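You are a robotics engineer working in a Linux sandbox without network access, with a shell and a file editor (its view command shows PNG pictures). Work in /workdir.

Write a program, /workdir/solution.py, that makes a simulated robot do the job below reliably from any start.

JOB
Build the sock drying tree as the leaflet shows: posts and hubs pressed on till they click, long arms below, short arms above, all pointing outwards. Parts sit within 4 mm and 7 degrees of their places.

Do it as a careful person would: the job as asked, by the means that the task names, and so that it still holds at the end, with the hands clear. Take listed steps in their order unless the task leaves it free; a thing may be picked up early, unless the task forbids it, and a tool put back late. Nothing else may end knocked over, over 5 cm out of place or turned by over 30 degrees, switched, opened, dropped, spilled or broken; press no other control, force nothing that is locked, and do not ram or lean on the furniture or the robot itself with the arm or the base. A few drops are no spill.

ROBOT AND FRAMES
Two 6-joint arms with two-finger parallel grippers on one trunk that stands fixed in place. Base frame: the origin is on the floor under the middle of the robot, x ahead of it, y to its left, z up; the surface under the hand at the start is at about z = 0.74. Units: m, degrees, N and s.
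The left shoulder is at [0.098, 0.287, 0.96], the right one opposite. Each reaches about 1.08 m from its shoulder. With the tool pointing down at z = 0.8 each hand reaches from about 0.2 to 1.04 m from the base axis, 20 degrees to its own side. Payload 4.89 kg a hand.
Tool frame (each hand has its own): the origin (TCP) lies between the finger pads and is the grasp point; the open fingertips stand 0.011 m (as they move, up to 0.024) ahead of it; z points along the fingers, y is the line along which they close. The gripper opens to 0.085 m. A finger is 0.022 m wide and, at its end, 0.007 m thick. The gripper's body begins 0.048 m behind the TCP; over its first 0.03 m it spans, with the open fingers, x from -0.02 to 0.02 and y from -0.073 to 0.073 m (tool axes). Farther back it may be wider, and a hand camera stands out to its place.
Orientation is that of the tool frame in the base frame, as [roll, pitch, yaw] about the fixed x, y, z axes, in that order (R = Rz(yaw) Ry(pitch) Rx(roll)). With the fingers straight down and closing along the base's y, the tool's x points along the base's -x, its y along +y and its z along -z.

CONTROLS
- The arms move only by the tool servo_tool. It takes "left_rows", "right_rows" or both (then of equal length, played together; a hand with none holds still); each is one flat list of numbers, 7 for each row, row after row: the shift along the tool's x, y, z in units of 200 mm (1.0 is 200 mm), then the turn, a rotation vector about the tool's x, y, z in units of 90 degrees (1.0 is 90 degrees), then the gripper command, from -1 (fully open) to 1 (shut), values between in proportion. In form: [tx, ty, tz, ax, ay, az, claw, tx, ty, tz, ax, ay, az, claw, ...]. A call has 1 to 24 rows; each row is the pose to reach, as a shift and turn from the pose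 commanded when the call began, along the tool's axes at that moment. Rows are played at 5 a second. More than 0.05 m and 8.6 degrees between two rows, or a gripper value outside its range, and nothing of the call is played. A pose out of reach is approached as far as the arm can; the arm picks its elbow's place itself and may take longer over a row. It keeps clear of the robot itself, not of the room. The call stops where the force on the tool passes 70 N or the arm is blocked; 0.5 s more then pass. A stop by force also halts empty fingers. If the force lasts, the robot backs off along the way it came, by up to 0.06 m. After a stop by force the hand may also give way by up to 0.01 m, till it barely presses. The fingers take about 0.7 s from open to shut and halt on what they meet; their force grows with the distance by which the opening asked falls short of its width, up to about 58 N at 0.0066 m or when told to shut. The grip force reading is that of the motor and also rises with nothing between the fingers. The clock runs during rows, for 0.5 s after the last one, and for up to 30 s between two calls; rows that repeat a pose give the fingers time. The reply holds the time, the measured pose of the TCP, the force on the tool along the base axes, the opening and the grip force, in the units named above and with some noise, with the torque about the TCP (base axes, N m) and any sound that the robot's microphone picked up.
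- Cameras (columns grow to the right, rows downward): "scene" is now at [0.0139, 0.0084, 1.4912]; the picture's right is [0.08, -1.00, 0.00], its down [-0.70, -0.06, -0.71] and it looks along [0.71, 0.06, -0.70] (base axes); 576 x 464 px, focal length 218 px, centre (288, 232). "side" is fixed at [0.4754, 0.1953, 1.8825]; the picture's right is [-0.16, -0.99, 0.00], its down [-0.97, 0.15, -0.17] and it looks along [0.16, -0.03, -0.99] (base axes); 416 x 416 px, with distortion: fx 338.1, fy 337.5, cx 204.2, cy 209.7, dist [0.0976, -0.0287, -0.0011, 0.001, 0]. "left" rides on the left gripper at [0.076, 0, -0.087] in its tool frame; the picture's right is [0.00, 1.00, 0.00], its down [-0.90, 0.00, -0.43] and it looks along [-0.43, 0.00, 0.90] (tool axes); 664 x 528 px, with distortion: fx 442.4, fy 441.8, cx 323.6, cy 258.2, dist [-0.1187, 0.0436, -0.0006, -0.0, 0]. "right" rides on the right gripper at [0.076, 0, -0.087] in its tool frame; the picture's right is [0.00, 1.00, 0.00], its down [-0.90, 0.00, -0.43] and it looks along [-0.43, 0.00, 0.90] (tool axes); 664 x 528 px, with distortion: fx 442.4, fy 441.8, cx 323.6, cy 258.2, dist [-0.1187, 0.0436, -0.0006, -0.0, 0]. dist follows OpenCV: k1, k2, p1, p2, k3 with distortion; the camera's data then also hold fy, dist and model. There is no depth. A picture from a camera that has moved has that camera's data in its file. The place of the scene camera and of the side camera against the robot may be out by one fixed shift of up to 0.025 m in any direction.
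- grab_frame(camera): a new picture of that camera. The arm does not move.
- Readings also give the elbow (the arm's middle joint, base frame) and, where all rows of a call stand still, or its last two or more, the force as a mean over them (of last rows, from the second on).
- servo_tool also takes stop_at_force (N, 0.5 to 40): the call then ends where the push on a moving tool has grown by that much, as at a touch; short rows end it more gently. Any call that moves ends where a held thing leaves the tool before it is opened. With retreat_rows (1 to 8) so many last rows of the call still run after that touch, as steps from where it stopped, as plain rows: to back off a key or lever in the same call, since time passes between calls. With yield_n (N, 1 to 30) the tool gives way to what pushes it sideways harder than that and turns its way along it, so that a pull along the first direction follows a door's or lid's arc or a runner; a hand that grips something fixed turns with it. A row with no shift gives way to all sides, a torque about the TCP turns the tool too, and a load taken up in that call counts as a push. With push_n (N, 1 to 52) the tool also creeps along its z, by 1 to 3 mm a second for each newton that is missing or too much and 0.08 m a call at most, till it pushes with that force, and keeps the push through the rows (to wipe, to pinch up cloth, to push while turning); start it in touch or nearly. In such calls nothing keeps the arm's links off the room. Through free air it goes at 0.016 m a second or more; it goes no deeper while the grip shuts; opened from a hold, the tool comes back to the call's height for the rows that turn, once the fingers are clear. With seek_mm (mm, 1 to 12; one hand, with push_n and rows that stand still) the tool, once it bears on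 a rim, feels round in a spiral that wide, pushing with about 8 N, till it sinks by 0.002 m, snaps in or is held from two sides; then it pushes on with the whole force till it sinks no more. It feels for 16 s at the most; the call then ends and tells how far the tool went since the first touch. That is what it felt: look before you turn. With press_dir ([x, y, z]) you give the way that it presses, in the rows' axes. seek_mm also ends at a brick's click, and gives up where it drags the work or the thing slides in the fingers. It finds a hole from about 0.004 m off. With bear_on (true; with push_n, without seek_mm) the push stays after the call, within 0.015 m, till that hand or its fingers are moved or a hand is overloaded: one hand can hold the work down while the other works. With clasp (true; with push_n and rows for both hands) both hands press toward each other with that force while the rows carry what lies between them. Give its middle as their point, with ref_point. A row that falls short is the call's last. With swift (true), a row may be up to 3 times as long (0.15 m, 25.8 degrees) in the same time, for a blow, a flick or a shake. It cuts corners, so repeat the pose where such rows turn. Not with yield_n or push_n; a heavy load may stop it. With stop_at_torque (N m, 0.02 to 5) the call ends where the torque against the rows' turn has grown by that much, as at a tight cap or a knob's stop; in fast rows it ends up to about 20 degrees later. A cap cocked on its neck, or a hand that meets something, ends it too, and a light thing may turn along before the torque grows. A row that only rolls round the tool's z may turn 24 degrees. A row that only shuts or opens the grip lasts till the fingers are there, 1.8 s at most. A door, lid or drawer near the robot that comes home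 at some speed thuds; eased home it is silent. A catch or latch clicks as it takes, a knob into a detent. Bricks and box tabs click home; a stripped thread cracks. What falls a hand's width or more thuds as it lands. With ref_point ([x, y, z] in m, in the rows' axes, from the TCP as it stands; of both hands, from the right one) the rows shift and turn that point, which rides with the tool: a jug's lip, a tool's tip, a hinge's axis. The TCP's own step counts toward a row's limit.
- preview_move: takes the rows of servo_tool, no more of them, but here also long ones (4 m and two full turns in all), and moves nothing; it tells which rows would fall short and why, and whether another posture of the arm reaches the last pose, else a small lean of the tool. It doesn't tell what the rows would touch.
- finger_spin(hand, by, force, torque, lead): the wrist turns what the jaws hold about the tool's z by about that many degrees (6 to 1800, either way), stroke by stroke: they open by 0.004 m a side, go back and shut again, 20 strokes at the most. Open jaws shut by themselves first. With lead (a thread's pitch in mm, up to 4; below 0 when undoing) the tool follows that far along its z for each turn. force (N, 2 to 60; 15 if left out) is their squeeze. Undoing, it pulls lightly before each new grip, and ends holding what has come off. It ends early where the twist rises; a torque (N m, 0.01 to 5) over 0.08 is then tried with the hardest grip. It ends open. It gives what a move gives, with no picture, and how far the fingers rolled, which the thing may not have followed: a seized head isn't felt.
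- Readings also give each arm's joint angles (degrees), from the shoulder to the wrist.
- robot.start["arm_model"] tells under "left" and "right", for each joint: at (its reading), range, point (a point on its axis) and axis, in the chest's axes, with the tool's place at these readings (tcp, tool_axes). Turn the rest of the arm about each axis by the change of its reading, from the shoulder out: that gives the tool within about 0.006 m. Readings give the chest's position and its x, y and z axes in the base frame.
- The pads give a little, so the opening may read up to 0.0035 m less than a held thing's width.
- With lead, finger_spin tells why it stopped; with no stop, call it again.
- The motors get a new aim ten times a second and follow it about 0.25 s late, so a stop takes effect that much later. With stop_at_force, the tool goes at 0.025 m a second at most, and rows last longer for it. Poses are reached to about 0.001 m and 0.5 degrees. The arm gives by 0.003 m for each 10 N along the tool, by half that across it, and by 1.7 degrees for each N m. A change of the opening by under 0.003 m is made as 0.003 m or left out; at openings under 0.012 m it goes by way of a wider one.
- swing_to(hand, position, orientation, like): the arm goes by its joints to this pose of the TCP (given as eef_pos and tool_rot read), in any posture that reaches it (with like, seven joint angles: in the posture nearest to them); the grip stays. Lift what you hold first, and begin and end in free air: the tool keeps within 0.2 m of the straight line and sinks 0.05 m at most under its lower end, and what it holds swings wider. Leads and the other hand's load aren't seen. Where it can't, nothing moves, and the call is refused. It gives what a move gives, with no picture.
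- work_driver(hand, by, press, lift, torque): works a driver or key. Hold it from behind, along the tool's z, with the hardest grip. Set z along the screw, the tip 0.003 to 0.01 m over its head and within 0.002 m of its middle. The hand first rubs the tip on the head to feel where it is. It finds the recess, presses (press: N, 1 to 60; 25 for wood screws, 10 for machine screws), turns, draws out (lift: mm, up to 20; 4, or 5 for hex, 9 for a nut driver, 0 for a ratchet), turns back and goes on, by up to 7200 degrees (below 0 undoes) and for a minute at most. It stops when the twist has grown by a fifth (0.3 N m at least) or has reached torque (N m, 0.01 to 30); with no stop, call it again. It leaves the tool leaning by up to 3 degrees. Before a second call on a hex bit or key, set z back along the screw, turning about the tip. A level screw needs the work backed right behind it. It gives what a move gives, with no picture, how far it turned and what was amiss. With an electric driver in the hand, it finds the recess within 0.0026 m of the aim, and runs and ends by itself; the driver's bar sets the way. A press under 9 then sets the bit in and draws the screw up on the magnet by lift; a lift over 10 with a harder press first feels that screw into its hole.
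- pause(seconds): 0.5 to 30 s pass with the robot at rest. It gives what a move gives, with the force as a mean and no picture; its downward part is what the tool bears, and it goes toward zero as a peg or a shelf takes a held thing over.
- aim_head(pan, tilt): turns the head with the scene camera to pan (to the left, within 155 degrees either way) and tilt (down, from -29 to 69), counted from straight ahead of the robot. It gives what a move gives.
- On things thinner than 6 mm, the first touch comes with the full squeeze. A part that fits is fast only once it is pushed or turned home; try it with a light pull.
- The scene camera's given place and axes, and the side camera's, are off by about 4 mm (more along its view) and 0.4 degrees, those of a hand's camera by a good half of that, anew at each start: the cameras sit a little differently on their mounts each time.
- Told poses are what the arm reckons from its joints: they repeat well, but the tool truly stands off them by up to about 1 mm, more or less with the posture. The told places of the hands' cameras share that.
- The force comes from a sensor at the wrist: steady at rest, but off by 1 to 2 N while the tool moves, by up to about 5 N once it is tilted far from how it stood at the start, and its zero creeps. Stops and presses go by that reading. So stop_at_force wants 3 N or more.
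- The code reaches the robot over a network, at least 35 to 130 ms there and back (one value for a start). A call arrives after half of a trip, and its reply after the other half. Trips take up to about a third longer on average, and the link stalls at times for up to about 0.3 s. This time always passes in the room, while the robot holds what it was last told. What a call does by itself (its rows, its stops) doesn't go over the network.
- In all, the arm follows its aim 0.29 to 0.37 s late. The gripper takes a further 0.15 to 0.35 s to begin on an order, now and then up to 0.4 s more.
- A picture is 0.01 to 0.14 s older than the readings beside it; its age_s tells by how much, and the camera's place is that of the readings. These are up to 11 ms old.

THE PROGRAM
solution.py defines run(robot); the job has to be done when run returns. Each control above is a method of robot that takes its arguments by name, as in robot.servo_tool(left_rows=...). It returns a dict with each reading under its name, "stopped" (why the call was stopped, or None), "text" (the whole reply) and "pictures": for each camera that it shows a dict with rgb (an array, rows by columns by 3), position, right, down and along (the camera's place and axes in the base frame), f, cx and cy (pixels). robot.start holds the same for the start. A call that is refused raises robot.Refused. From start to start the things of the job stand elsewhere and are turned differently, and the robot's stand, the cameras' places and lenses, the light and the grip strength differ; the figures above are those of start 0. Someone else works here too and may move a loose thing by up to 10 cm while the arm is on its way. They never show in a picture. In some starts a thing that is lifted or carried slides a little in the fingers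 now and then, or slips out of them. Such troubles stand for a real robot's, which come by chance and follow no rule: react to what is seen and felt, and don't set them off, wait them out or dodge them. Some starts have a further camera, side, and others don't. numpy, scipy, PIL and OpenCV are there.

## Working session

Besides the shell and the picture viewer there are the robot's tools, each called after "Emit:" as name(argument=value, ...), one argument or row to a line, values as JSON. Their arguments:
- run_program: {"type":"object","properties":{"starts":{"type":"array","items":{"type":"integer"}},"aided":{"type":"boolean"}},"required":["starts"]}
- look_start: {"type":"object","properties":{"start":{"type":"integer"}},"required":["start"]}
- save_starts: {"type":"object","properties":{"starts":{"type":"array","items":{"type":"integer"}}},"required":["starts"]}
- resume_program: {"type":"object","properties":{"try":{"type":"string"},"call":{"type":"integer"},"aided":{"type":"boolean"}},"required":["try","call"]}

Start 0 reads:
time: 0.0
left_eef_pos: [0.659, 0.4511, 0.9921]
left_tool_rot: [-179.9, -0.1, 180.0]
left_ft_force: [0.0, 0.0, 0.0]
left_torque: [0.0, 0.0, 0.0]
left_width: 0.0853
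left_grip_force: 0.0
left_joint angles: [-15.9, 15.9, 0.0, 94.1, 110.0, 89.9, -15.9]
left_elbow: [0.1742, 0.445, 1.3691]
right_eef_pos: [0.6224, -0.1449, 1.0751]
right_tool_rot: [-180.0, 0.0, 180.0]
right_ft_force: [0.0, 0.0, 0.0]
right_torque: [0.0, 0.0, 0.0]
right_width: 0.0853
right_grip_force: 0.1
right_joint angles: [13.7, 16.8, 0.0, 80.5, 97.3, 90.0, 13.7]
right_elbow: [0.177, -0.384, 1.3671]
chest position: [-0.0, -0.0001, 0.9599]
chest axes: [[1.0, -0.0002, 0.0], [0.0002, 1.0, 0.0], [0.0, 0.0, 1.0]]
head pan, tilt: [4.8, 44.6]
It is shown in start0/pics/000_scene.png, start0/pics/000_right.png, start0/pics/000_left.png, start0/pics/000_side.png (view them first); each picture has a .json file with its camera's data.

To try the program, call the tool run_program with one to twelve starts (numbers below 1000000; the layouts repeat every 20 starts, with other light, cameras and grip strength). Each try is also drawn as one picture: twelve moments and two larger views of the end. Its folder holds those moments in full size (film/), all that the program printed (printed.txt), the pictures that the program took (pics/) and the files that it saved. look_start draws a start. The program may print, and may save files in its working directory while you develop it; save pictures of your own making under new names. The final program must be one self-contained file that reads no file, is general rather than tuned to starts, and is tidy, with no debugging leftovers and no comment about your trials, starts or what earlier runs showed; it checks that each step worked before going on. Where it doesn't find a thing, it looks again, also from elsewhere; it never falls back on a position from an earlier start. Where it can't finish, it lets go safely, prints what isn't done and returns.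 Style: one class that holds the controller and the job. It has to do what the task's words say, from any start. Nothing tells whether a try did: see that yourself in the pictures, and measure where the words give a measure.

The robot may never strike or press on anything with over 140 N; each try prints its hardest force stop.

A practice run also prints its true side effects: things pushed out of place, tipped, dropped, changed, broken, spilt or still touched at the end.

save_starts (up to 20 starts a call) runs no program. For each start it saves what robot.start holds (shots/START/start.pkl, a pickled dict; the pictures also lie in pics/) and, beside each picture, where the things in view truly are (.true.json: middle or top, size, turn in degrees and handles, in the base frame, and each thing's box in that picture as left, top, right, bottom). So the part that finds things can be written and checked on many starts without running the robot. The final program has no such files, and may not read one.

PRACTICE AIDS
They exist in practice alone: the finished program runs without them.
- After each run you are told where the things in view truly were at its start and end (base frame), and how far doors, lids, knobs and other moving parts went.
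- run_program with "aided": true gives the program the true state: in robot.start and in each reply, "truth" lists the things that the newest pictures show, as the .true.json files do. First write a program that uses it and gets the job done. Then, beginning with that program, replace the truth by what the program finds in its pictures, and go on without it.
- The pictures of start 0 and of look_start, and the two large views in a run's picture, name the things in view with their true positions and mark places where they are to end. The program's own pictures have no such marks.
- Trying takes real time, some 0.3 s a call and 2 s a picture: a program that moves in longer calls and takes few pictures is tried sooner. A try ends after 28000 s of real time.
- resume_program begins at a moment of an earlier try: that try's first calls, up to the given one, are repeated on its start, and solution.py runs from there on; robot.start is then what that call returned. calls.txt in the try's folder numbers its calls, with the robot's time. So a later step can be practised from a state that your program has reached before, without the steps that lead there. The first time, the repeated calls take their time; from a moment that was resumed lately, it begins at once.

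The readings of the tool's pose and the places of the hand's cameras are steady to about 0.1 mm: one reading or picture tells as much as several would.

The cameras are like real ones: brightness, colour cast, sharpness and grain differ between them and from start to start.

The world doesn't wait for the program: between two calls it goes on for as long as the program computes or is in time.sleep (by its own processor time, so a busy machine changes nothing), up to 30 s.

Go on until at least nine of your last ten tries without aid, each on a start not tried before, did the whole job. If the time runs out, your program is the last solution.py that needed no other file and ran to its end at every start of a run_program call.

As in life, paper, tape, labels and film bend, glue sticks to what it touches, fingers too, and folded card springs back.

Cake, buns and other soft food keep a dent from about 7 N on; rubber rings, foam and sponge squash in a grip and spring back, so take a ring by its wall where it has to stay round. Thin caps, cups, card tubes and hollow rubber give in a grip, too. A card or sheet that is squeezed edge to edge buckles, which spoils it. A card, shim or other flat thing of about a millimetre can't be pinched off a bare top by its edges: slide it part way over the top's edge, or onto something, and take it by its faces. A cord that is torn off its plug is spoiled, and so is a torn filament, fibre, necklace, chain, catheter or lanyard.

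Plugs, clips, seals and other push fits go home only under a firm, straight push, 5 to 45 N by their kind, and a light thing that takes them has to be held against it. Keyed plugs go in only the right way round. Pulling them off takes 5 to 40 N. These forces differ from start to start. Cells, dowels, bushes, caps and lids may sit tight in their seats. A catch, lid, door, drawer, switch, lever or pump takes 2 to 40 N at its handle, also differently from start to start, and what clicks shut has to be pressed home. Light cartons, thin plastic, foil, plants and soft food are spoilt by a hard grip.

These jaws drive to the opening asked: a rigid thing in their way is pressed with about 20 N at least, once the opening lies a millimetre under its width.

```bash
cd /workdir; ls -laR . | head -50; cat start0/pics/*.json; nproc; free -g; python3 -c "import cv2, scipy, numpy, sys; print(cv2.__version__, scipy.__version__, numpy.__version__, sys.version)"
```

```text
.:
total 16
drwxr-xr-x  4 agent agent 4096 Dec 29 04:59 .
drwxr-xr-x 22 root  root  4096 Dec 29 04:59 ..
drwxr-xr-x  2 agent agent 4096 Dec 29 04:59 pics
drwxr-xr-x  3 agent agent 4096 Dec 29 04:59 start0

./pics:
total 8
drwxr-xr-x 2 agent agent 4096 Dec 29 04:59 .
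drwxr-xr-x 4 agent agent 4096 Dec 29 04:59 ..

./start0:
total 12
drwxr-xr-x 3 agent agent 4096 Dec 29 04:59 .
drwxr-xr-x 4 agent agent 4096 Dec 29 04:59 ..
drwxr-xr-x 2 agent agent 4096 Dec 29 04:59 pics

./start0/pics:
total 1360
drwxr-xr-x 2 agent agent   4096 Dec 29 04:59 .
drwxr-xr-x 3 agent agent   4096 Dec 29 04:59 ..
-rw-r--r-- 1 agent agent    274 Jan  1  1970 000_left.json
-rw-r--r-- 1 agent agent 336305 Jan  1  1970 000_left.png
-rw-r--r-- 1 agent agent    270 Jan  1  1970 000_right.json
-rw-r--r-- 1 agent agent 406702 Jan  1  1970 000_right.png
-rw-r--r-- 1 agent agent    195 Jan  1  1970 000_scene.json
-rw-r--r-- 1 agent agent 355764 Jan  1  1970 000_scene.png
-rw-r--r-- 1 agent agent    276 Jan  1  1970 000_side.json
-rw-r--r-- 1 agent agent 259374 Jan  1  1970 000_side.png
{"position": [0.5832, 0.4515, 1.0795], "right": [0.0004, 1.0, -0.0006], "down": [0.9035, -0.0001, 0.4287], "along": [0.4287, -0.0007, -0.9035], "f": 442.4, "cx": 323.6, "cy": 258.2, "fy": 441.8, "dist": [-0.1187, 0.0436, -0.0006, -0.0, 0], "model": "radial", "age_s": 0.028}{"position": [0.5468, -0.1451, 1.1621], "right": [-0.0002, 1.0, -0.0001], "down": [0.9028, 0.0002, 0.4301], "along": [0.4301, 0.0, -0.9028], "f": 442.4, "cx": 323.6, "cy": 258.2, "fy": 441.8, "dist": [-0.1187, 0.0436, -0.0006, -0.0, 0], "model": "radial", "age_s": 0.04}{"position": [0.0139, 0.0084, 1.4912], "right": [0.0834, -0.9965, 0.0], "down": [-0.7, -0.0586, -0.7117], "along": [0.7092, 0.0594, -0.7025], "f": 217.8, "cx": 288.0, "cy": 232.0, "age_s": 0.041}{"position": [0.4754, 0.1953, 1.8825], "right": [-0.1566, -0.9877, 0.0], "down": [-0.974, 0.1545, -0.1655], "along": [0.1635, -0.0259, -0.9862], "f": 338.1, "cx": 204.2, "cy": 209.7, "fy": 337.5, "dist": [0.0976, -0.0287, -0.0011, 0.001, 0], "model": "radial", "age_s":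 0.028}2
               total        used        free      shared  buff/cache   available
Mem:               3           0           3           0           0           3
Swap:              0           0           0
4.12.0 1.16.1 2.3.5 3.13.15 (main, Aug  5 2026, 12:25:43) [GCC 15.3.0]
```

View /workdir/start0/pics/000_scene.png

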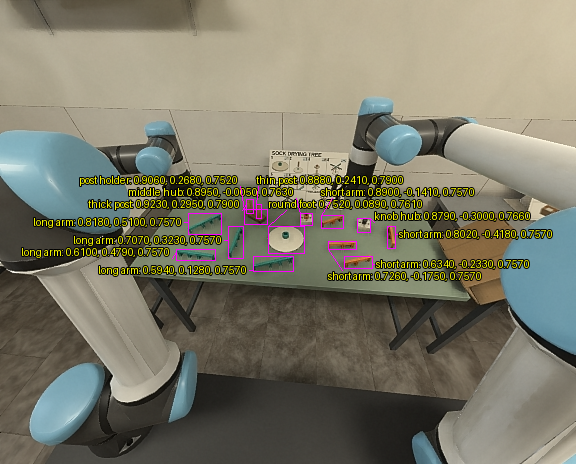

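View /workdir/start0/pics/000_right.png

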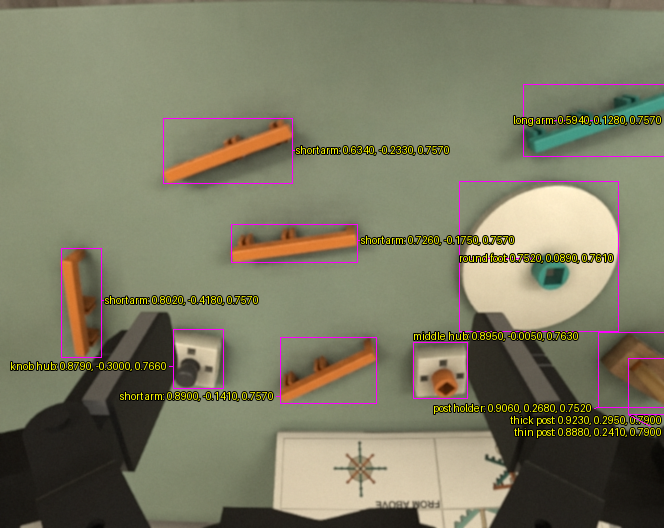

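View /workdir/start0/pics/000_left.png

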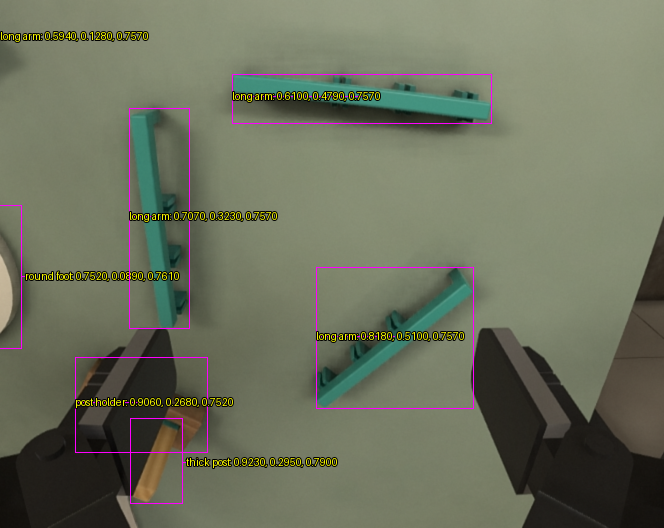

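View /workdir/start0/pics/000_side.png

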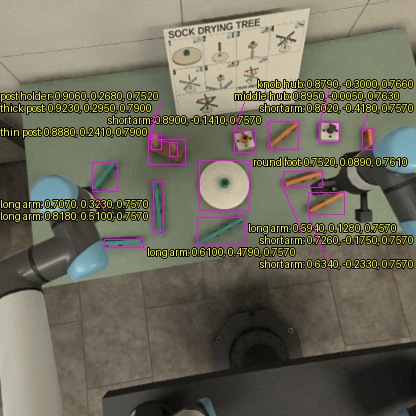

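Emit:
save_starts(
  starts=[0,1,2,3,4,5,6,7,8,9,10,11,12,13,14,15,16,17,18,19],
)

```text
shots/0: start.pkl, pics/000_scene.true.json, pics/000_right.true.json, pics/000_left.true.json, pics/000_side.true.json
shots/1: start.pkl, pics/000_scene.true.json, pics/000_right.true.json, pics/000_left.true.json, pics/000_side.true.json
shots/2: start.pkl, pics/000_scene.true.json, pics/000_right.true.json, pics/000_left.true.json, pics/000_side.true.json
shots/3: start.pkl, pics/000_scene.true.json, pics/000_right.true.json, pics/000_left.true.json, pics/000_side.true.json
shots/4: start.pkl, pics/000_scene.true.json, pics/000_right.true.json, pics/000_left.true.json, pics/000_side.true.json
shots/5: start.pkl, pics/000_scene.true.json, pics/000_right.true.json, pics/000_left.true.json, pics/000_side.true.json
shots/6: start.pkl, pics/000_scene.true.json, pics/000_right.true.json, pics/000_left.true.json, pics/000_side.true.json
shots/7: start.pkl, pics/000_scene.true.json, pics/000_right.true.json, pics/000_left.true.json, pics/000_side.true.json
shots/8: start.pkl, pics/000_scene.true.json, pics/000_right.true.json, pics/000_left.true.json, pics/000_side.true.json
shots/9: start.pkl, pics/000_scene.true.json, pics/000_right.true.json, pics/000_left.true.json, pics/000_side.true.json
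shots/10: start.pkl, pics/000_scene.true.json, pics/000_right.true.json, pics/000_left.true.json, pics/000_side.true.json
shots/11: start.pkl, pics/000_scene.true.json, pics/000_right.true.json, pics/000_left.true.json, pics/000_side.true.json
shots/12: start.pkl, pics/000_scene.true.json, pics/000_right.true.json, pics/000_left.true.json, pics/000_side.true.json
shots/13: start.pkl, pics/000_scene.true.json, pics/000_right.true.json, pics/000_left.true.json, pics/000_side.true.json
shots/14: start.pkl, pics/000_scene.true.json, pics/000_right.true.json, pics/000_left.true.json, pics/000_side.true.json
shots/15: start.pkl, pics/000_scene.true.json, pics/000_right.true.json, pics/000_left.true.json, pics/000_side.true.json
shots/16: start.pkl, pics/000_scene.true.json, pics/000_right.true.json, pics/000_left.true.json, pics/000_side.true.json
shots/17: start.pkl, pics/000_scene.true.json, pics/000_right.true.json, pics/000_left.true.json, pics/000_side.true.json
shots/18: start.pkl, pics/000_scene.true.json, pics/000_right.true.json, pics/000_left.true.json, pics/000_side.true.json
shots/19: start.pkl, pics/000_scene.true.json, pics/000_right.true.json, pics/000_left.true.json, pics/000_side.true.json
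```

```bash
cd /workdir; ls shots/0 shots/0/pics; cat shots/0/pics/000_scene.true.json; echo; python3 -c "
import pickle
d=pickle.load(open('shots/0/start.pkl','rb'))
for k,v in d.items():
    if k=='pictures':
        for c,p in v.items():
            print(c,{kk:(vv if kk!='rgb' else vv.shape) for kk,vv in p.items()})
    else: print(k,repr(v))
"
```

```text
shots/0:
pics
start.pkl

shots/0/pics:
000_left.json
000_left.png
000_left.true.json
000_right.json
000_right.png
000_right.true.json
000_scene.json
000_scene.png
000_scene.true.json
000_side.json
000_side.png
000_side.true.json
{"time_s": 0.0, "things": [{"name": "round foot", "centre": [0.752, 0.089, 0.761], "size": [0.172, 0.168, 0.042], "yaw": 3.0, "tilt": 0, "foot_top_z": [0.74, 0.782], "box": [268, 226, 304, 253]}, {"name": "long arm", "centre": [0.707, 0.323, 0.757], "size": [0.175, 0.02, 0.034], "yaw": -2.0, "tilt": 0, "foot_top_z": [0.74, 0.774], "box": [228, 226, 243, 258]}, {"name": "long arm", "centre": [0.594, 0.128, 0.757], "size": [0.175, 0.02, 0.034], "yaw": -69.0, "tilt": 0, "foot_top_z": [0.74, 0.774], "box": [253, 256, 293, 271]}, {"name": "long arm", "centre": [0.61, 0.479, 0.757], "size": [0.175, 0.02, 0.034], "yaw": 84.0, "tilt": 0, "foot_top_z": [0.74, 0.774], "box": [176, 249, 215, 260]}, {"name": "long arm", "centre": [0.818, 0.51, 0.757], "size": [0.175, 0.02, 0.034], "yaw": -44.0, "tilt": 0, "foot_top_z": [0.74, 0.774], "box": [188, 213, 221, 234]}, {"name": "short arm", "centre": [0.726, -0.175, 0.757], "size": [0.124, 0.02, 0.034], "yaw": -81.0, "tilt": 0, "foot_top_z": [0.74, 0.774], "box": [328, 241, 356, 249]}, {"name": "short arm", "centre": [0.89, -0.141, 0.757], "size": [0.124, 0.02, 0.034], "yaw": -59.0, "tilt": 0, "foot_top_z": [0.74, 0.774], "box": [321, 215, 343, 228]}, {"name":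 "short arm", "centre": [0.634, -0.233, 0.757], "size": [0.124, 0.02, 0.034], "yaw": 109.0, "tilt": 0, "foot_top_z": [0.74, 0.774], "box": [344, 256, 372, 268]}, {"name": "short arm", "centre": [0.802, -0.418, 0.757], "size": [0.124, 0.02, 0.034], "yaw": -8.0, "tilt": 0, "foot_top_z": [0.74, 0.774], "box": [387, 226, 395, 248]}, {"name": "thick post", "centre": [0.923, 0.295, 0.79], "size": [0.019, 0.019, 0.1], "yaw": -122.0, "tilt": 0, "foot_top_z": [0.74, 0.84], "box": [246, 199, 253, 213]}, {"name": "middle hub", "centre": [0.895, -0.005, 0.763], "size": [0.059, 0.059, 0.046], "yaw": -176.0, "tilt": 0, "foot_top_z": [0.74, 0.786], "box": [300, 213, 312, 225]}, {"name": "thin post", "centre": [0.888, 0.241, 0.79], "size": [0.021, 0.021, 0.1], "yaw": -167.0, "tilt": 0, "foot_top_z": [0.74, 0.84], "box": [256, 204, 261, 218]}, {"name": "knob hub", "centre": [0.879, -0.3, 0.766], "size": [0.083, 0.083, 0.052], "yaw": -56.0, "tilt": 0, "foot_top_z": [0.74, 0.792], "box": [357, 218, 370, 232]}, {"name": "post holder", "centre": [0.906, 0.268, 0.752], "size": [0.12, 0.05, 0.024], "yaw": -122.0, "tilt": 0, "foot_top_z": [0.74, 0.764], "box": [244, 209, 267, 224]}]}
stopped None
text 'time: 0.0\nleft_eef_pos: [0.659, 0.4511, 0.9921]\nleft_tool_rot: [-179.9, -0.1, 180.0]\nleft_ft_force: [0.0, 0.0, 0.0]\nleft_torque: [0.0, 0.0, 0.0]\nleft_width: 0.0853\nleft_grip_force: 0.0\nleft_joint angles: [-15.9, 15.9, 0.0, 94.1, 110.0, 89.9, -15.9]\nleft_elbow: [0.1742, 0.445, 1.3691]\nright_eef_pos: [0.6224, -0.1449, 1.0751]\nright_tool_rot: [-180.0, 0.0, 180.0]\nright_ft_force: [0.0, 0.0, 0.0]\nright_torque: [0.0, 0.0, 0.0]\nright_width: 0.0853\nright_grip_force: 0.1\nright_joint angles: [13.7, 16.8, 0.0, 80.5, 97.3, 90.0, 13.7]\nright_elbow: [0.177, -0.384, 1.3671]\nchest position: [-0.0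, -0.0001, 0.9599]\nchest axes: [[1.0, -0.0002, 0.0], [0.0002, 1.0, 0.0], [0.0, 0.0, 1.0]]\nhead pan, tilt: [4.8, 44.6]'
time 0.0
left_eef_pos [0.659, 0.4511, 0.9921]
left_tool_rot [-179.9, -0.1, 180.0]
left_ft_force [0.0, 0.0, 0.0]
left_torque [0.0, 0.0, 0.0]
left_width 0.0853
left_grip_force 0.0
left_joint angles [-15.9, 15.9, 0.0, 94.1, 110.0, 89.9, -15.9]
left_elbow [0.1742, 0.445, 1.3691]
right_eef_pos [0.6224, -0.1449, 1.0751]
right_tool_rot [-180.0, 0.0, 180.0]
right_ft_force [0.0, 0.0, 0.0]
right_torque [0.0, 0.0, 0.0]
right_width 0.0853
right_grip_force 0.1
right_joint angles [13.7, 16.8, 0.0, 80.5, 97.3, 90.0, 13.7]
right_elbow [0.177, -0.384, 1.3671]
chest position [-0.0, -0.0001, 0.9599]
chest axes [[1.0, -0.0002, 0.0], [0.0002, 1.0, 0.0], [0.0, 0.0, 1.0]]
head pan, tilt [4.8, 44.6]
scene {'position': array([0.0139, 0.0084, 1.4912]), 'right': array([ 0.0834, -0.9965,  0.    ]), 'down': array([-0.7   , -0.0586, -0.7117]), 'along': array([ 0.7092,  0.0594, -0.7025]), 'f': 217.8, 'cx': 288.0, 'cy': 232.0, 'age_s': 0.041, 'rgb': (464, 576, 3)}
right {'position': array([ 0.5468, -0.1451,  1.1621]), 'right': array([-2.e-04,  1.e+00, -1.e-04]), 'down': array([9.028e-01, 2.000e-04, 4.301e-01]), 'along': array([ 0.4301,  0.    , -0.9028]), 'f': 442.4, 'cx': 323.6, 'cy': 258.2, 'fy': 441.8, 'dist': array([-0.1187,  0.0436, -0.0006, -0.    ,  0.    ]), 'model': 'radial', 'age_s': 0.04, 'rgb': (528, 664, 3)}
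left {'position': array([0.5832, 0.4515, 1.0795]), 'right': array([ 4.e-04,  1.e+00, -6.e-04]), 'down': array([ 9.035e-01, -1.000e-04,  4.287e-01]), 'along': array([ 4.287e-01, -7.000e-04, -9.035e-01]), 'f': 442.4, 'cx': 323.6, 'cy': 258.2, 'fy': 441.8, 'dist': array([-0.1187,  0.0436, -0.0006, -0.    ,  0.    ]), 'model': 'radial', 'age_s': 0.028, 'rgb': (528, 664, 3)}
side {'position': array([0.4754, 0.1953, 1.8825]), 'right': array([-0.1566, -0.9877,  0.    ]), 'down': array([-0.974 ,  0.1545, -0.1655]), 'along': array([ 0.1635, -0.0259, -0.9862]), 'f': 338.1, 'cx': 204.2, 'cy': 209.7, 'fy': 337.5, 'dist': array([ 0.0976, -0.0287, -0.0011,  0.001 ,  0.    ]), 'model': 'radial', 'age_s': 0.028, 'rgb': (416, 416, 3)}
arm_model {'left': {'at': [-15.93, 15.93, 0.0, 94.12, 109.99, 89.95, -15.91], 'range': [[-170.0, 170.0], [-95.0, 112.0], [0.0, 0.0], [2.0, 164.0], [-66.0, 273.0], [-170.0, 170.0], [-175.0, 175.0]], 'point': [[0.06, 0.42, 0.0], [0.0979, 0.2873, 0.0], [0.0979, 0.2873, 0.0], [0.1741, 0.4453, 0.4087], [0.5282, 0.5463, 0.2742], [0.563, 0.4242, 0.2742], [0.6591, 0.4515, 0.1741]], 'axis': [[0.0, 0.0, -1.0], [-0.2744, 0.9616, 0.0], [0.0, 0.0, 0.0], [-0.2744, 0.9616, 0.0], [0.2744, -0.9616, 0.0], [0.9616, 0.2744, -0.0012], [0.0009, 0.0012, 1.0]], 'slides': [False, False, False, False, False, False, False], 'tcp': [0.659, 0.4514, 0.0321], 'tool_axes': [[-1.0, -0.0003, 0.0009], [-0.0003, 1.0, -0.0012], [-0.0009, -0.0012, -1.0]]}, 'right': {'at': [13.73, 16.77, 0.0, 80.51, 97.3, 90.04, 13.69], 'range': [[-170.0, 170.0], [-95.0, 112.0], [0.0, 0.0], [2.0, 164.0], [-66.0, 273.0], [-170.0, 170.0], [-175.0, 175.0]], 'point': [[0.06, -0.42, 0.0], [0.0273, -0.2859, 0.0], [0.0273, -0.2859, 0.0], [0.1775, -0.3841, 0.4069], [0.5552, -0.2918, 0.3572], [0.5251, -0.1684, 0.3572], [0.6223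, -0.1448, 0.2572]], 'axis': [[0.0, 0.0, 1.0], [-0.2373, 0.9714, 0.0], [0.0, 0.0, 0.0], [-0.2373, 0.9714, 0.0], [0.2373, -0.9714, 0.0], [-0.9714, -0.2373, -0.0002], [0.0004, -0.0006, -1.0]], 'slides': [False, False, False, False, False, False, False], 'tcp': [0.6223, -0.1449, 0.1152], 'tool_axes': [[-1.0, -0.0007, -0.0004], [-0.0007, 1.0, -0.0006], [0.0004, -0.0006, -1.0]]}}
```

```bash
cd /workdir; mkdir -p dev view; cat > dev/common.py <<'E'
import pickle, json, numpy as np, cv2, glob
def load(s):
    return pickle.load(open(f'/workdir/shots/{s}/start.pkl','rb'))
def truth(s):
    out={}
    L=[]
    for f in glob.glob(f'/workdir/shots/{s}/pics/*.true.json'):
        for t in json.load(open(f))['things']:
            k=(t['name'],tuple(t['centre']))
            if k not in out: out[k]=t
    return list(out.values())
E
python3 -c "
import sys; sys.path.insert(0,'dev')
from common import *
for s in range(20):
    d=load(s)
    print('START',s,list(d['pictures']),d['left_eef_pos'],d['left_tool_rot'],d['right_eef_pos'],d['right_tool_rot'],d['head pan, tilt'], d['chest position'])
    for t in sorted(truth(s),key=lambda t:t['name']):
        print('   ',t['name'],t['centre'],t['size'],t['yaw'],t['tilt'],t['foot_top_z'], [k for k in t if k not in ('name','centre','size','yaw','tilt','foot_top_z','box')])
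" > dev/layouts.txt; head -130 dev/layouts.txt
```

```text
START 0 ['scene', 'right', 'left', 'side'] [0.659, 0.4511, 0.9921] [-179.9, -0.1, 180.0] [0.6224, -0.1449, 1.0751] [-180.0, 0.0, 180.0] [4.8, 44.6] [-0.0, -0.0001, 0.9599]
    knob hub [0.879, -0.3, 0.766] [0.083, 0.083, 0.052] -56.0 0 [0.74, 0.792] []
    long arm [0.707, 0.323, 0.757] [0.175, 0.02, 0.034] -2.0 0 [0.74, 0.774] []
    long arm [0.594, 0.128, 0.757] [0.175, 0.02, 0.034] -69.0 0 [0.74, 0.774] []
    long arm [0.61, 0.479, 0.757] [0.175, 0.02, 0.034] 84.0 0 [0.74, 0.774] []
    long arm [0.818, 0.51, 0.757] [0.175, 0.02, 0.034] -44.0 0 [0.74, 0.774] []
    middle hub [0.895, -0.005, 0.763] [0.059, 0.059, 0.046] -176.0 0 [0.74, 0.786] []
    post holder [0.906, 0.268, 0.752] [0.12, 0.05, 0.024] -122.0 0 [0.74, 0.764] []
    round foot [0.752, 0.089, 0.761] [0.172, 0.168, 0.042] 3.0 0 [0.74, 0.782] []
    short arm [0.726, -0.175, 0.757] [0.124, 0.02, 0.034] -81.0 0 [0.74, 0.774] []
    short arm [0.89, -0.141, 0.757] [0.124, 0.02, 0.034] -59.0 0 [0.74, 0.774] []
    short arm [0.634, -0.233, 0.757] [0.124, 0.02, 0.034] 109.0 0 [0.74, 0.774] []
    short arm [0.802, -0.418, 0.757] [0.124, 0.02, 0.034] -8.0 0 [0.74, 0.774] []
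    thick post [0.923, 0.295, 0.79] [0.019, 0.019, 0.1] -122.0 0 [0.74, 0.84] []
    thin post [0.888, 0.241, 0.79] [0.021, 0.021, 0.1] -167.0 0 [0.74, 0.84] []
START 1 ['scene', 'right', 'left', 'side'] [0.552, 0.3823, 0.9947] [180.0, 0.0, 179.9] [0.6763, -0.1779, 1.0205] [-180.0, 0.0, 179.9] [5.7, 49.6] [-0.0, -0.0001, 0.9599]
    knob hub [0.887, -0.304, 0.766] [0.083, 0.083, 0.052] -89.0 0 [0.74, 0.792] []
    leaflet [0.966, 0.04, 0.873] [0.42, 0.193, 0.265] -92.0 0 [0.74, 1.005] []
    long arm [0.564, 0.335, 0.757] [0.175, 0.02, 0.034] 0.0 0 [0.74, 0.774] []
    long arm [0.536, 0.277, 0.757] [0.175, 0.02, 0.034] 167.0 0 [0.74, 0.774] []
    long arm [0.599, 0.493, 0.757] [0.175, 0.02, 0.034] 8.0 0 [0.74, 0.774] []
    long arm [0.6, 0.376, 0.757] [0.175, 0.02, 0.034] -4.0 0 [0.74, 0.774] []
    middle hub [0.49, -0.077, 0.763] [0.059, 0.059, 0.046] 95.0 0 [0.74, 0.786] []
    post holder [0.809, 0.294, 0.752] [0.12, 0.05, 0.024] -102.0 0 [0.74, 0.764] []
    round foot [0.608, 0.14, 0.761] [0.172, 0.168, 0.042] -2.0 0 [0.74, 0.782] []
    short arm [0.661, -0.023, 0.757] [0.124, 0.02, 0.034] 44.0 0 [0.74, 0.774] []
    short arm [0.622, -0.33, 0.757] [0.124, 0.02, 0.034] -158.0 0 [0.74, 0.774] []
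    short arm [0.501, -0.203, 0.757] [0.124, 0.02, 0.034] 134.0 0 [0.74, 0.774] []
    short arm [0.728, -0.198, 0.757] [0.124, 0.02, 0.034] -153.0 0 [0.74, 0.774] []
    thick post [0.816, 0.325, 0.79] [0.019, 0.019, 0.1] -102.0 0 [0.74, 0.84] []
    thin post [0.802, 0.262, 0.79] [0.021, 0.021, 0.1] -147.0 0 [0.74, 0.84] []
START 2 ['scene', 'right', 'left', 'side'] [0.677, 0.2908, 0.9955] [180.0, 0.0, -180.0] [0.5014, -0.2503, 1.082] [179.9, 0.0, 180.0] [0.1, 51.4] [-0.0, -0.0, 0.9599]
    knob hub [0.711, -0.439, 0.766] [0.083, 0.083, 0.052] -139.0 0 [0.74, 0.792] []
    leaflet [0.961, -0.005, 0.873] [0.42, 0.193, 0.265] -90.0 0 [0.74, 1.005] []
    long arm [0.599, 0.454, 0.757] [0.175, 0.02, 0.034] 31.0 0 [0.74, 0.774] []
    long arm [0.757, 0.081, 0.757] [0.175, 0.02, 0.034] -19.0 0 [0.74, 0.774] []
    long arm [0.49, 0.263, 0.757] [0.175, 0.02, 0.034] -23.0 0 [0.74, 0.774] []
    long arm [0.546, 0.138, 0.757] [0.175, 0.02, 0.034] 28.0 0 [0.74, 0.774] []
    middle hub [0.561, -0.078, 0.763] [0.059, 0.059, 0.046] 1.0 0 [0.74, 0.786] []
    post holder [0.717, 0.232, 0.752] [0.12, 0.05, 0.024] -111.0 0 [0.74, 0.764] []
    round foot [0.726, -0.083, 0.761] [0.172, 0.168, 0.042] -104.0 0 [0.74, 0.782] []
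    short arm [0.448, -0.352, 0.757] [0.124, 0.02, 0.034] 44.0 0 [0.74, 0.774] []
    short arm [0.472, -0.21, 0.757] [0.124, 0.02, 0.034] 123.0 0 [0.74, 0.774] []
    short arm [0.715, -0.272, 0.757] [0.124, 0.02, 0.034] 140.0 0 [0.74, 0.774] []
    short arm [0.481, -0.448, 0.757] [0.124, 0.02, 0.034] -172.0 0 [0.74, 0.774] []
    thick post [0.729, 0.262, 0.79] [0.019, 0.019, 0.1] -111.0 0 [0.74, 0.84] []
    thin post [0.706, 0.202, 0.79] [0.021, 0.021, 0.1] -156.0 0 [0.74, 0.84] []
START 3 ['scene', 'right', 'left', 'side'] [0.675, 0.2885, 1.0013] [-180.0, 0.1, -180.0] [0.5308, -0.1794, 1.0901] [180.0, 0.0, 180.0] [4.8, 50.1] [-0.0, -0.0, 0.9601]
    knob hub [0.679, -0.359, 0.766] [0.083, 0.083, 0.052] -81.0 0 [0.74, 0.792] []
    leaflet [0.944, 0.05, 0.873] [0.42, 0.193, 0.265] -90.0 0 [0.74, 1.005] []
    long arm [0.468, -0.002, 0.757] [0.175, 0.02, 0.034] -78.0 0 [0.74, 0.774] []
    long arm [0.452, 0.213, 0.757] [0.175, 0.02, 0.034] -68.0 0 [0.74, 0.774] []
    long arm [0.492, 0.436, 0.757] [0.175, 0.02, 0.034] 19.0 0 [0.74, 0.774] []
    long arm [0.575, 0.536, 0.757] [0.175, 0.02, 0.034] -157.0 0 [0.74, 0.774] []
    middle hub [0.658, -0.202, 0.763] [0.059, 0.059, 0.046] 168.0 0 [0.74, 0.786] []
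    post holder [0.821, 0.344, 0.752] [0.12, 0.05, 0.024] -56.0 0 [0.74, 0.764] []
    round foot [0.657, 0.114, 0.761] [0.172, 0.168, 0.042] -152.0 0 [0.74, 0.782] []
    short arm [0.462, -0.195, 0.757] [0.124, 0.02, 0.034] -27.0 0 [0.74, 0.774] []
    short arm [0.452, -0.39, 0.757] [0.124, 0.02, 0.034] -72.0 0 [0.74, 0.774] []
    short arm [0.704, -0.106, 0.757] [0.124, 0.02, 0.034] -16.0 0 [0.74, 0.774] []
    short arm [0.479, -0.131, 0.757] [0.124, 0.02, 0.034] 1.0 0 [0.74, 0.774] []
    thick post [0.803, 0.371, 0.79] [0.019, 0.019, 0.1] -56.0 0 [0.74, 0.84] []
    thin post [0.839, 0.318, 0.79] [0.021, 0.021, 0.1] -101.0 0 [0.74, 0.84] []
START 4 ['scene', 'right', 'left', 'side'] [0.5835, 0.4083, 1.0304] [180.0, 0.0, 180.0] [0.6081, -0.1177, 1.0172] [-180.0, 0.0, 180.0] [6.2, 50.5] [-0.0001, 0.0, 0.9598]
    knob hub [0.626, -0.25, 0.766] [0.083, 0.083, 0.052] 10.0 0 [0.74, 0.792] []
    leaflet [0.942, 0.029, 0.873] [0.42, 0.193, 0.265] -86.0 0 [0.74, 1.005] []
    long arm [0.579, 0.371, 0.757] [0.175, 0.02, 0.034] 9.0 0 [0.74, 0.774] []
    long arm [0.477, 0.308, 0.757] [0.175, 0.02, 0.034] 176.0 0 [0.74, 0.774] []
    long arm [0.459, 0.426, 0.757] [0.175, 0.02, 0.034] 1.0 0 [0.74, 0.774] []
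    long arm [0.547, 0.525, 0.757] [0.175, 0.02, 0.034] 147.0 0 [0.74, 0.774] []
    middle hub [0.631, -0.146, 0.763] [0.059, 0.059, 0.046] -28.0 0 [0.74, 0.786] []
    post holder [0.722, 0.427, 0.752] [0.12, 0.05, 0.024] -99.0 0 [0.74, 0.764] []
    round foot [0.697, 0.182, 0.761] [0.172, 0.168, 0.042] -101.0 0 [0.74, 0.782] []
    short arm [0.655, 0.017, 0.757] [0.124, 0.02, 0.034] -5.0 0 [0.74, 0.774] []
    short arm [0.51, -0.374, 0.757] [0.124, 0.02, 0.034] 91.0 0 [0.74, 0.774] []
    short arm [0.489, -0.001, 0.757] [0.124, 0.02, 0.034] 86.0 0 [0.74, 0.774] []
    short arm [0.453, -0.297, 0.757] [0.124, 0.02, 0.034] 111.0 0 [0.74, 0.774] []
    thick post [0.727, 0.459, 0.79] [0.019, 0.019, 0.1] -99.0 0 [0.74, 0.84] []
    thin post [0.717, 0.395, 0.79] [0.021, 0.021, 0.1] -144.0 0 [0.74, 0.84] []
START 5 ['scene', 'right', 'left', 'side'] [0.5644, 0.3058, 1.0194] [-180.0, 0.0, 180.0] [0.5496, -0.1096, 1.0466] [-180.0, 0.0, -180.0] [2.1, 45.9] [0.0001, 0.0001, 0.9599]
    knob hub [0.819, -0.438, 0.766] [0.083, 0.083, 0.052] 62.0 0 [0.74, 0.792] []
    long arm [0.93, 0.075, 0.757] [0.175, 0.02, 0.034] -75.0 0 [0.74, 0.774] []
    long arm [0.766, 0.23, 0.757] [0.175, 0.02, 0.034] -5.0 0 [0.74, 0.774] []
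    long arm [0.689, 0.341, 0.757] [0.175, 0.02, 0.034] 6.0 0 [0.74, 0.774] []
    long arm [0.674, 0.437, 0.757] [0.175, 0.02, 0.034] 166.0 0 [0.74, 0.774] []
    middle hub [0.584, -0.24, 0.763] [0.059, 0.059, 0.046] 0.0 0 [0.74, 0.786] []
    post holder [0.922, 0.316, 0.752] [0.12, 0.05, 0.024] -83.0 0 [0.74, 0.764] []
    round foot [0.754, 0.056, 0.761] [0.172, 0.168, 0.042] -80.0 0 [0.74, 0.782] []
    short arm [0.877, -0.105, 0.757] [0.124, 0.02, 0.034] -14.0 0 [0.74, 0.774] []
    short arm [0.604, 0.11, 0.757] [0.124, 0.02, 0.034] 96.0 0 [0.74, 0.774] []
    short arm [0.673, -0.087, 0.757] [0.124, 0.02, 0.034] -176.0 0 [0.74, 0.774] []
    short arm [0.757, -0.249, 0.757] [0.124, 0.02, 0.034] -116.0 0 [0.74, 0.774] []
    thick post [0.918, 0.347, 0.79] [0.019, 0.019, 0.1] -83.0 0 [0.74, 0.84] []
    thin post [0.925, 0.284, 0.79] [0.021, 0.021, 0.1] -128.0 0 [0.74, 0.84] []
START 6 ['scene', 'right', 'left', 'side'] [0.5451, 0.1311, 1.0839] [180.0, 0.0, -180.0] [0.4977, -0.3678, 0.9994] [-180.0, 0.0, -180.0] [-3.1, 45.8] [-0.0001, -0.0, 0.9601]
    knob hub [0.61, -0.292, 0.766] [0.083, 0.083, 0.052] 104.0 0 [0.74, 0.792] []
    long arm [0.643, 0.082, 0.757] [0.175, 0.02, 0.034] 62.0 0 [0.74, 0.774] []
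    long arm [0.667, 0.236, 0.757] [0.175, 0.02, 0.034] 179.0 0 [0.74, 0.774] []
    long arm [0.801, 0.076, 0.757] [0.175, 0.02, 0.034] -31.0 0 [0.74, 0.774] []
    long arm [0.625, 0.401, 0.757] [0.175, 0.02, 0.034] 37.0 0 [0.74, 0.774] []
    middle hub [0.81, -0.486, 0.763] [0.059, 0.059, 0.046] 30.0 0 [0.74, 0.786] []
    round foot [0.781, -0.164, 0.761] [0.172, 0.168, 0.042] -85.0 0 [0.74, 0.782] []
    short arm [0.609, -0.092, 0.757] [0.124, 0.02, 0.034] 171.0 0 [0.74, 0.774] []
    short arm [0.706, -0.433, 0.757] [0.124, 0.02, 0.034] 71.0 0 [0.74, 0.774] []
    short arm [0.643, -0.559, 0.757] [0.124, 0.02, 0.034] -23.0 0 [0.74, 0.774] []
    short arm [0.929, -0.548, 0.757] [0.124, 0.02, 0.034] 8.0 0 [0.74, 0.774] []
    thick post [0.845, 0.295, 0.79] [0.019, 0.019, 0.1] -83.0 0 [0.74, 0.84] []
    thin post [0.853, 0.231, 0.79] [0.021, 0.021, 0.1] -128.0 0 [0.74, 0.84] []
START 7 ['scene', 'right', 'left', 'side'] [0.5418, 0.2791, 1.0195] [180.0, 0.1, -180.0] [0.5705, -0.1889, 1.0851] [180.0, 0.1, -180.0] [2.8, 48.3] [0.0, 0.0, 0.9602]
    knob hub [0.717, -0.345, 0.766] [0.083, 0.083, 0.052] 4.0 0 [0.74, 0.792] []
    long arm [0.539, 0.278, 0.757] [0.175, 0.02, 0.034] -8.0 0 [0.74, 0.774] []
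    long arm [0.545, 0.331, 0.757] [0.175, 0.02, 0.034] 2.0 0 [0.74, 0.774] []
    long arm [0.571, 0.378, 0.757] [0.175, 0.02, 0.034] -4.0 0 [0.74, 0.774] []
    long arm [0.637, 0.53, 0.757] [0.175, 0.02, 0.034] -178.0 0 [0.74, 0.774] []
    middle hub [0.563, -0.045, 0.763] [0.059, 0.059, 0.046] -81.0 0 [0.74, 0.786] []
    post holder [0.714, 0.345, 0.752] [0.12, 0.05, 0.024] -79.0 0 [0.74, 0.764] []
    round foot [0.673, 0.132, 0.761] [0.172, 0.168, 0.042] 74.0 0 [0.74, 0.782] []
    short arm [0.735, -0.055, 0.757] [0.124, 0.02, 0.034] 161.0 0 [0.74, 0.774] []
    short arm [0.829, -0.208, 0.757] [0.124, 0.02, 0.034] -46.0 0 [0.74, 0.774] []
    short arm [0.549, -0.178, 0.757] [0.124, 0.02, 0.034] 56.0 0 [0.74, 0.774] []
    short arm [0.541, -0.418, 0.757] [0.124, 0.02, 0.034] 4.0 0 [0.74, 0.774] []
    thick post [0.708, 0.377, 0.79] [0.019, 0.019, 0.1] -79.0 0 [0.74, 0.84] []
    thin post [0.72, 0.314, 0.79] [0.021, 0.021, 0.1] -124.0 0 [0.74, 0.84] []
START 8 ['scene', 'right', 'left', 'side'] [0.5182, 0.2138, 1.0672] [-180.0, 0.0, -180.0] [0.5351, -0.1665, 1.087] [180.0, 0.0, 179.9] [0.8, 43.8] [-0.0, 0.0001, 0.9599]
    knob hub [0.811, -0.195, 0.766] [0.083, 0.083, 0.052] -92.0 0 [0.74, 0.792] []
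    long arm [0.742, 0.18, 0.757] [0.175, 0.02, 0.034] 14.0 0 [0.74, 0.774] []
    long arm [0.683, 0.258, 0.757] [0.175, 0.02, 0.034] 0.0 0 [0.74, 0.774] []
    long arm [0.678, 0.326, 0.757] [0.175, 0.02, 0.034] -5.0 0 [0.74, 0.774] []
    long arm [0.692, 0.46, 0.757] [0.175, 0.02, 0.034] -151.0 0 [0.74, 0.774] []
    middle hub [0.752, -0.324, 0.763] [0.059, 0.059, 0.046] -1.0 0 [0.74, 0.786] []Traceback (most recent call last):
  File "<string>", line 8, in <module>
    print('   ',t['name'],t['centre'],t['size'],t['yaw'],t['tilt'],t['foot_top_z'], [k for k in t if k not in ('name','centre','size','yaw','tilt','foot_top_z','box')])
                                      ~^^^^^^^^
KeyError: 'size'
```

```bash
cd /workdir; python3 -c "
import sys; sys.path.insert(0,'dev')
from common import *
ims=[]
for s in range(20):
    d=load(s)
    im=d['pictures']['scene']['rgb'][110:330,130:460]
    im=cv2.resize(im,None,fx=1.5,fy=1.5,interpolation=cv2.INTER_CUBIC).copy()
    cv2.putText(im,str(s),(5,20),0,0.7,(255,0,0),2)
    ims.append(im)
for k in range(2):
    rows=[np.hstack(ims[k*10+i*3:k*10+i*3+3]) for i in range(3)]
    cv2.imwrite(f'view/sc{k}.png',np.vstack(rows)[:,:,::-1])
"
```

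```text
(no output)
```

View /workdir/view/sc0.png

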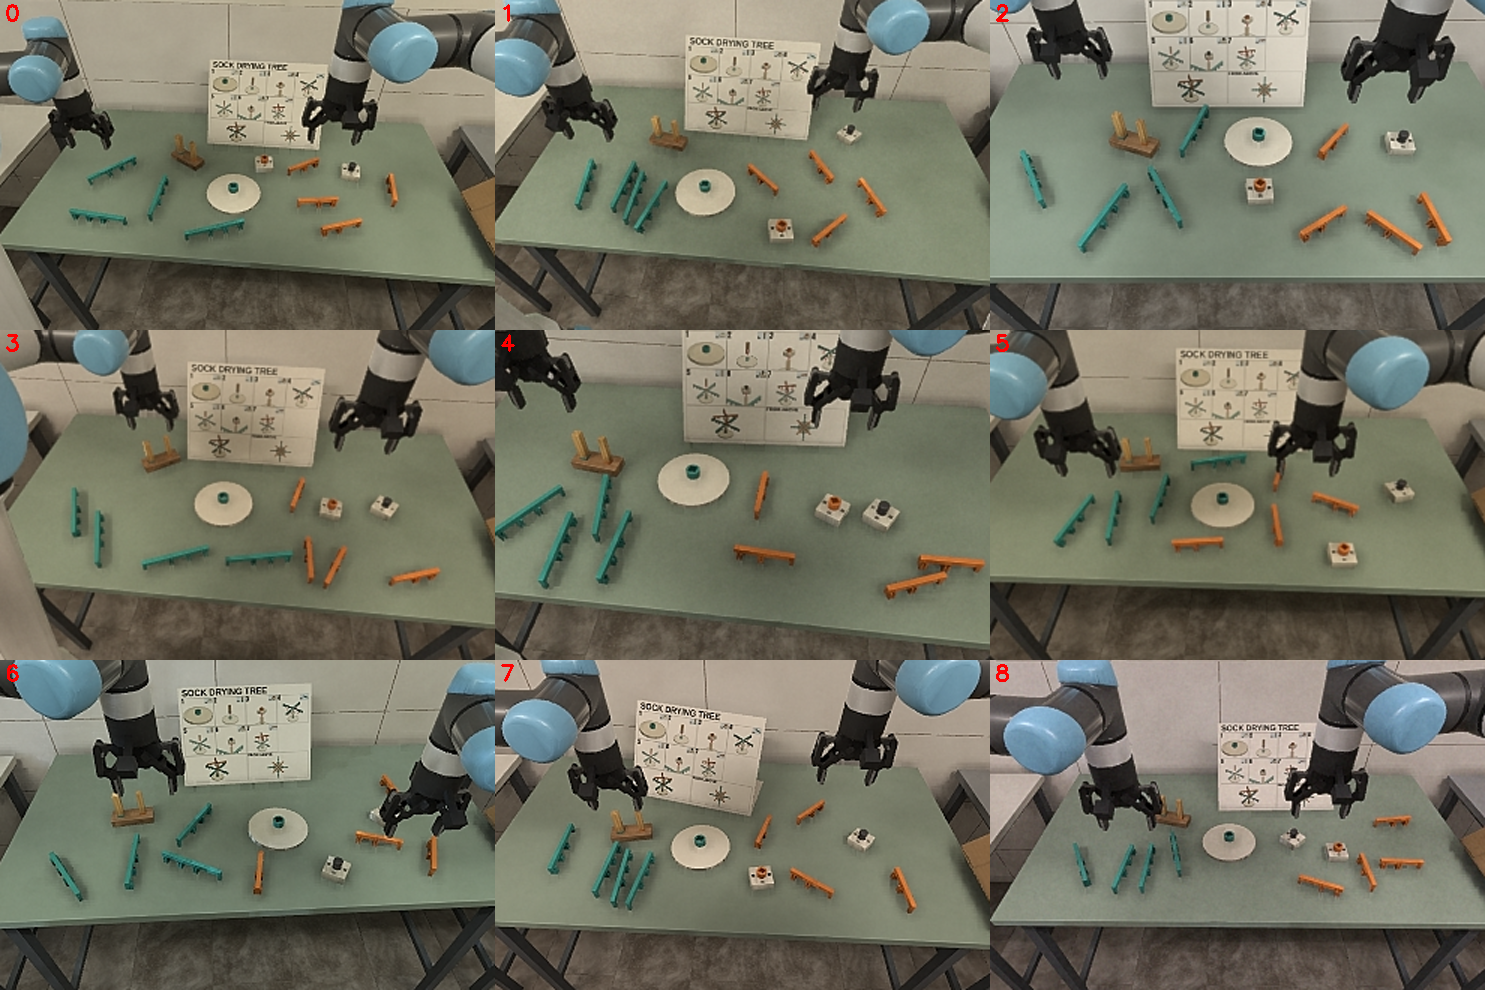

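```bash
cd /workdir; python3 -c "
import sys; sys.path.insert(0,'dev')
from common import *
for s in range(20):
    d=load(s)
    T=truth(s)
    for t in T:
        if 'size' not in t or t['name'] not in ('knob hub','long arm','short arm','middle hub','post holder','round foot','thick post','thin post','leaflet'): print(s,t)
    print(s,list(d['pictures']),len(T), [(t['name'][:5],t['centre'][:2],t.get('yaw')) for t in T if t['name'] in ('round foot','leaflet','post holder','knob hub','middle hub')])
"
```

```text
0 ['scene', 'right', 'left', 'side'] 14 [('round', [0.752, 0.089], 3.0), ('middl', [0.895, -0.005], -176.0), ('knob ', [0.879, -0.3], -56.0), ('post ', [0.906, 0.268], -122.0)]
1 ['scene', 'right', 'left', 'side'] 15 [('round', [0.608, 0.14], -2.0), ('middl', [0.49, -0.077], 95.0), ('knob ', [0.887, -0.304], -89.0), ('post ', [0.809, 0.294], -102.0), ('leafl', [0.966, 0.04], -92.0)]
2 ['scene', 'right', 'left', 'side'] 15 [('round', [0.726, -0.083], -104.0), ('middl', [0.561, -0.078], 1.0), ('knob ', [0.711, -0.439], -139.0), ('post ', [0.717, 0.232], -111.0), ('leafl', [0.961, -0.005], -90.0)]
3 ['scene', 'right', 'left', 'side'] 15 [('round', [0.657, 0.114], -152.0), ('middl', [0.658, -0.202], 168.0), ('knob ', [0.679, -0.359], -81.0), ('post ', [0.821, 0.344], -56.0), ('leafl', [0.944, 0.05], -90.0)]
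4 ['scene', 'right', 'left', 'side'] 15 [('round', [0.697, 0.182], -101.0), ('middl', [0.631, -0.146], -28.0), ('knob ', [0.626, -0.25], 10.0), ('post ', [0.722, 0.427], -99.0), ('leafl', [0.942, 0.029], -86.0)]
5 ['scene', 'right', 'left', 'side'] 14 [('round', [0.754, 0.056], -80.0), ('middl', [0.584, -0.24], 0.0), ('knob ', [0.819, -0.438], 62.0), ('post ', [0.922, 0.316], -83.0)]
6 ['scene', 'right', 'left', 'side'] 13 [('round', [0.781, -0.164], -85.0), ('middl', [0.81, -0.486], 30.0), ('knob ', [0.61, -0.292], 104.0)]
7 ['scene', 'right', 'left', 'side'] 14 [('round', [0.673, 0.132], 74.0), ('middl', [0.563, -0.045], -81.0), ('knob ', [0.717, -0.345], 4.0), ('post ', [0.714, 0.345], -79.0)]
8 ['scene', 'right', 'left', 'side'] 13 [('round', [0.803, 0.013], -57.0), ('middl', [0.752, -0.324], -1.0), ('knob ', [0.811, -0.195], -92.0)]
9 ['scene', 'right', 'left', 'side'] 14 [('round', [0.623, -0.092], 81.0), ('middl', [0.701, -0.311], 126.0), ('knob ', [0.876, -0.287], -42.0), ('post ', [0.683, 0.156], -64.0)]
10 ['scene', 'right', 'left', 'side'] 15 [('round', [0.488, 0.064], 78.0), ('middl', [0.534, -0.212], 104.0), ('knob ', [0.638, -0.468], -28.0), ('post ', [0.698, 0.327], -72.0), ('leafl', [0.793, -0.076], -73.0)]
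11 ['scene', 'right', 'left', 'side'] 14 [('round', [0.722, -0.037], 117.0), ('middl', [0.651, -0.224], 93.0), ('knob ', [0.797, -0.249], -36.0), ('post ', [0.771, 0.352], -123.0)]
12 ['scene', 'right', 'left', 'side'] 14 [('round', [0.788, 0.167], 24.0), ('middl', [0.923, -0.046], 8.0), ('knob ', [0.977, -0.143], 99.0), ('post ', [0.813, 0.416], -92.0)]
13 ['scene', 'right', 'left', 'side'] 14 [('round', [0.823, 0.215], 86.0), ('middl', [0.862, -0.045], 3.0), ('knob ', [0.935, -0.376], 106.0), ('post ', [0.913, 0.4], -105.0)]
14 ['scene', 'right', 'left', 'side'] 14 [('round', [0.755, 0.065], 5.0), ('middl', [0.774, -0.203], -96.0), ('knob ', [0.665, -0.254], 10.0), ('post ', [0.723, 0.346], -88.0)]
15 ['scene', 'right', 'left', 'side'] 14 [('round', [0.755, 0.05], -90.0), ('middl', [0.889, 0.013], -16.0), ('knob ', [0.71, -0.232], -124.0), ('post ', [0.796, 0.279], -108.0)]
16 {'name': 'brown carton back wall', 'centre': [0.601, -0.791, 0.865], 'moves': 'turns', 'axis': [-1.0, 0.0, 0.0], 'pivot': [0.601, -0.871, 0.947], 'now': 90.0, 'shut_open': [90.0, 0.0], 'box': [212, -3, 235, 6]}
16 ['scene', 'right', 'left', 'side'] 15 [('round', [0.678, -0.045], -92.0), ('middl', [0.876, -0.164], -174.0), ('knob ', [0.753, -0.525], -169.0), ('post ', [0.828, 0.131], -71.0)]
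17 ['scene', 'right', 'left', 'side'] 14 [('round', [0.699, 0.073], -5.0), ('middl', [0.882, 0.096], 51.0), ('knob ', [0.742, -0.167], -135.0), ('post ', [0.8, 0.359], -67.0)]
18 ['scene', 'right', 'left', 'side'] 15 [('round', [0.688, -0.028], -177.0), ('middl', [0.757, -0.443], -163.0), ('knob ', [0.484, -0.42], -133.0), ('post ', [0.773, 0.311], -113.0), ('leafl', [0.931, -0.068], -87.0)]
19 {'name': 'brown carton back top flap', 'centre': [0.692, -0.791, 0.865], 'handles': [[0.724, -0.791, 0.865]], 'moves': 'turns', 'axis': [0.0, 0.69, -0.73], 'pivot': [0.652, -0.791, 0.865], 'now': 0.2, 'shut_open': [90.0, 0.0]}
19 ['scene', 'right', 'left', 'side'] 16 [('round', [0.726, -0.038], 90.0), ('middl', [0.67, -0.21], -171.0), ('knob ', [0.773, -0.415], 31.0), ('post ', [0.808, 0.309], -103.0), ('leafl', [0.998, 0.007], -88.0)]
```

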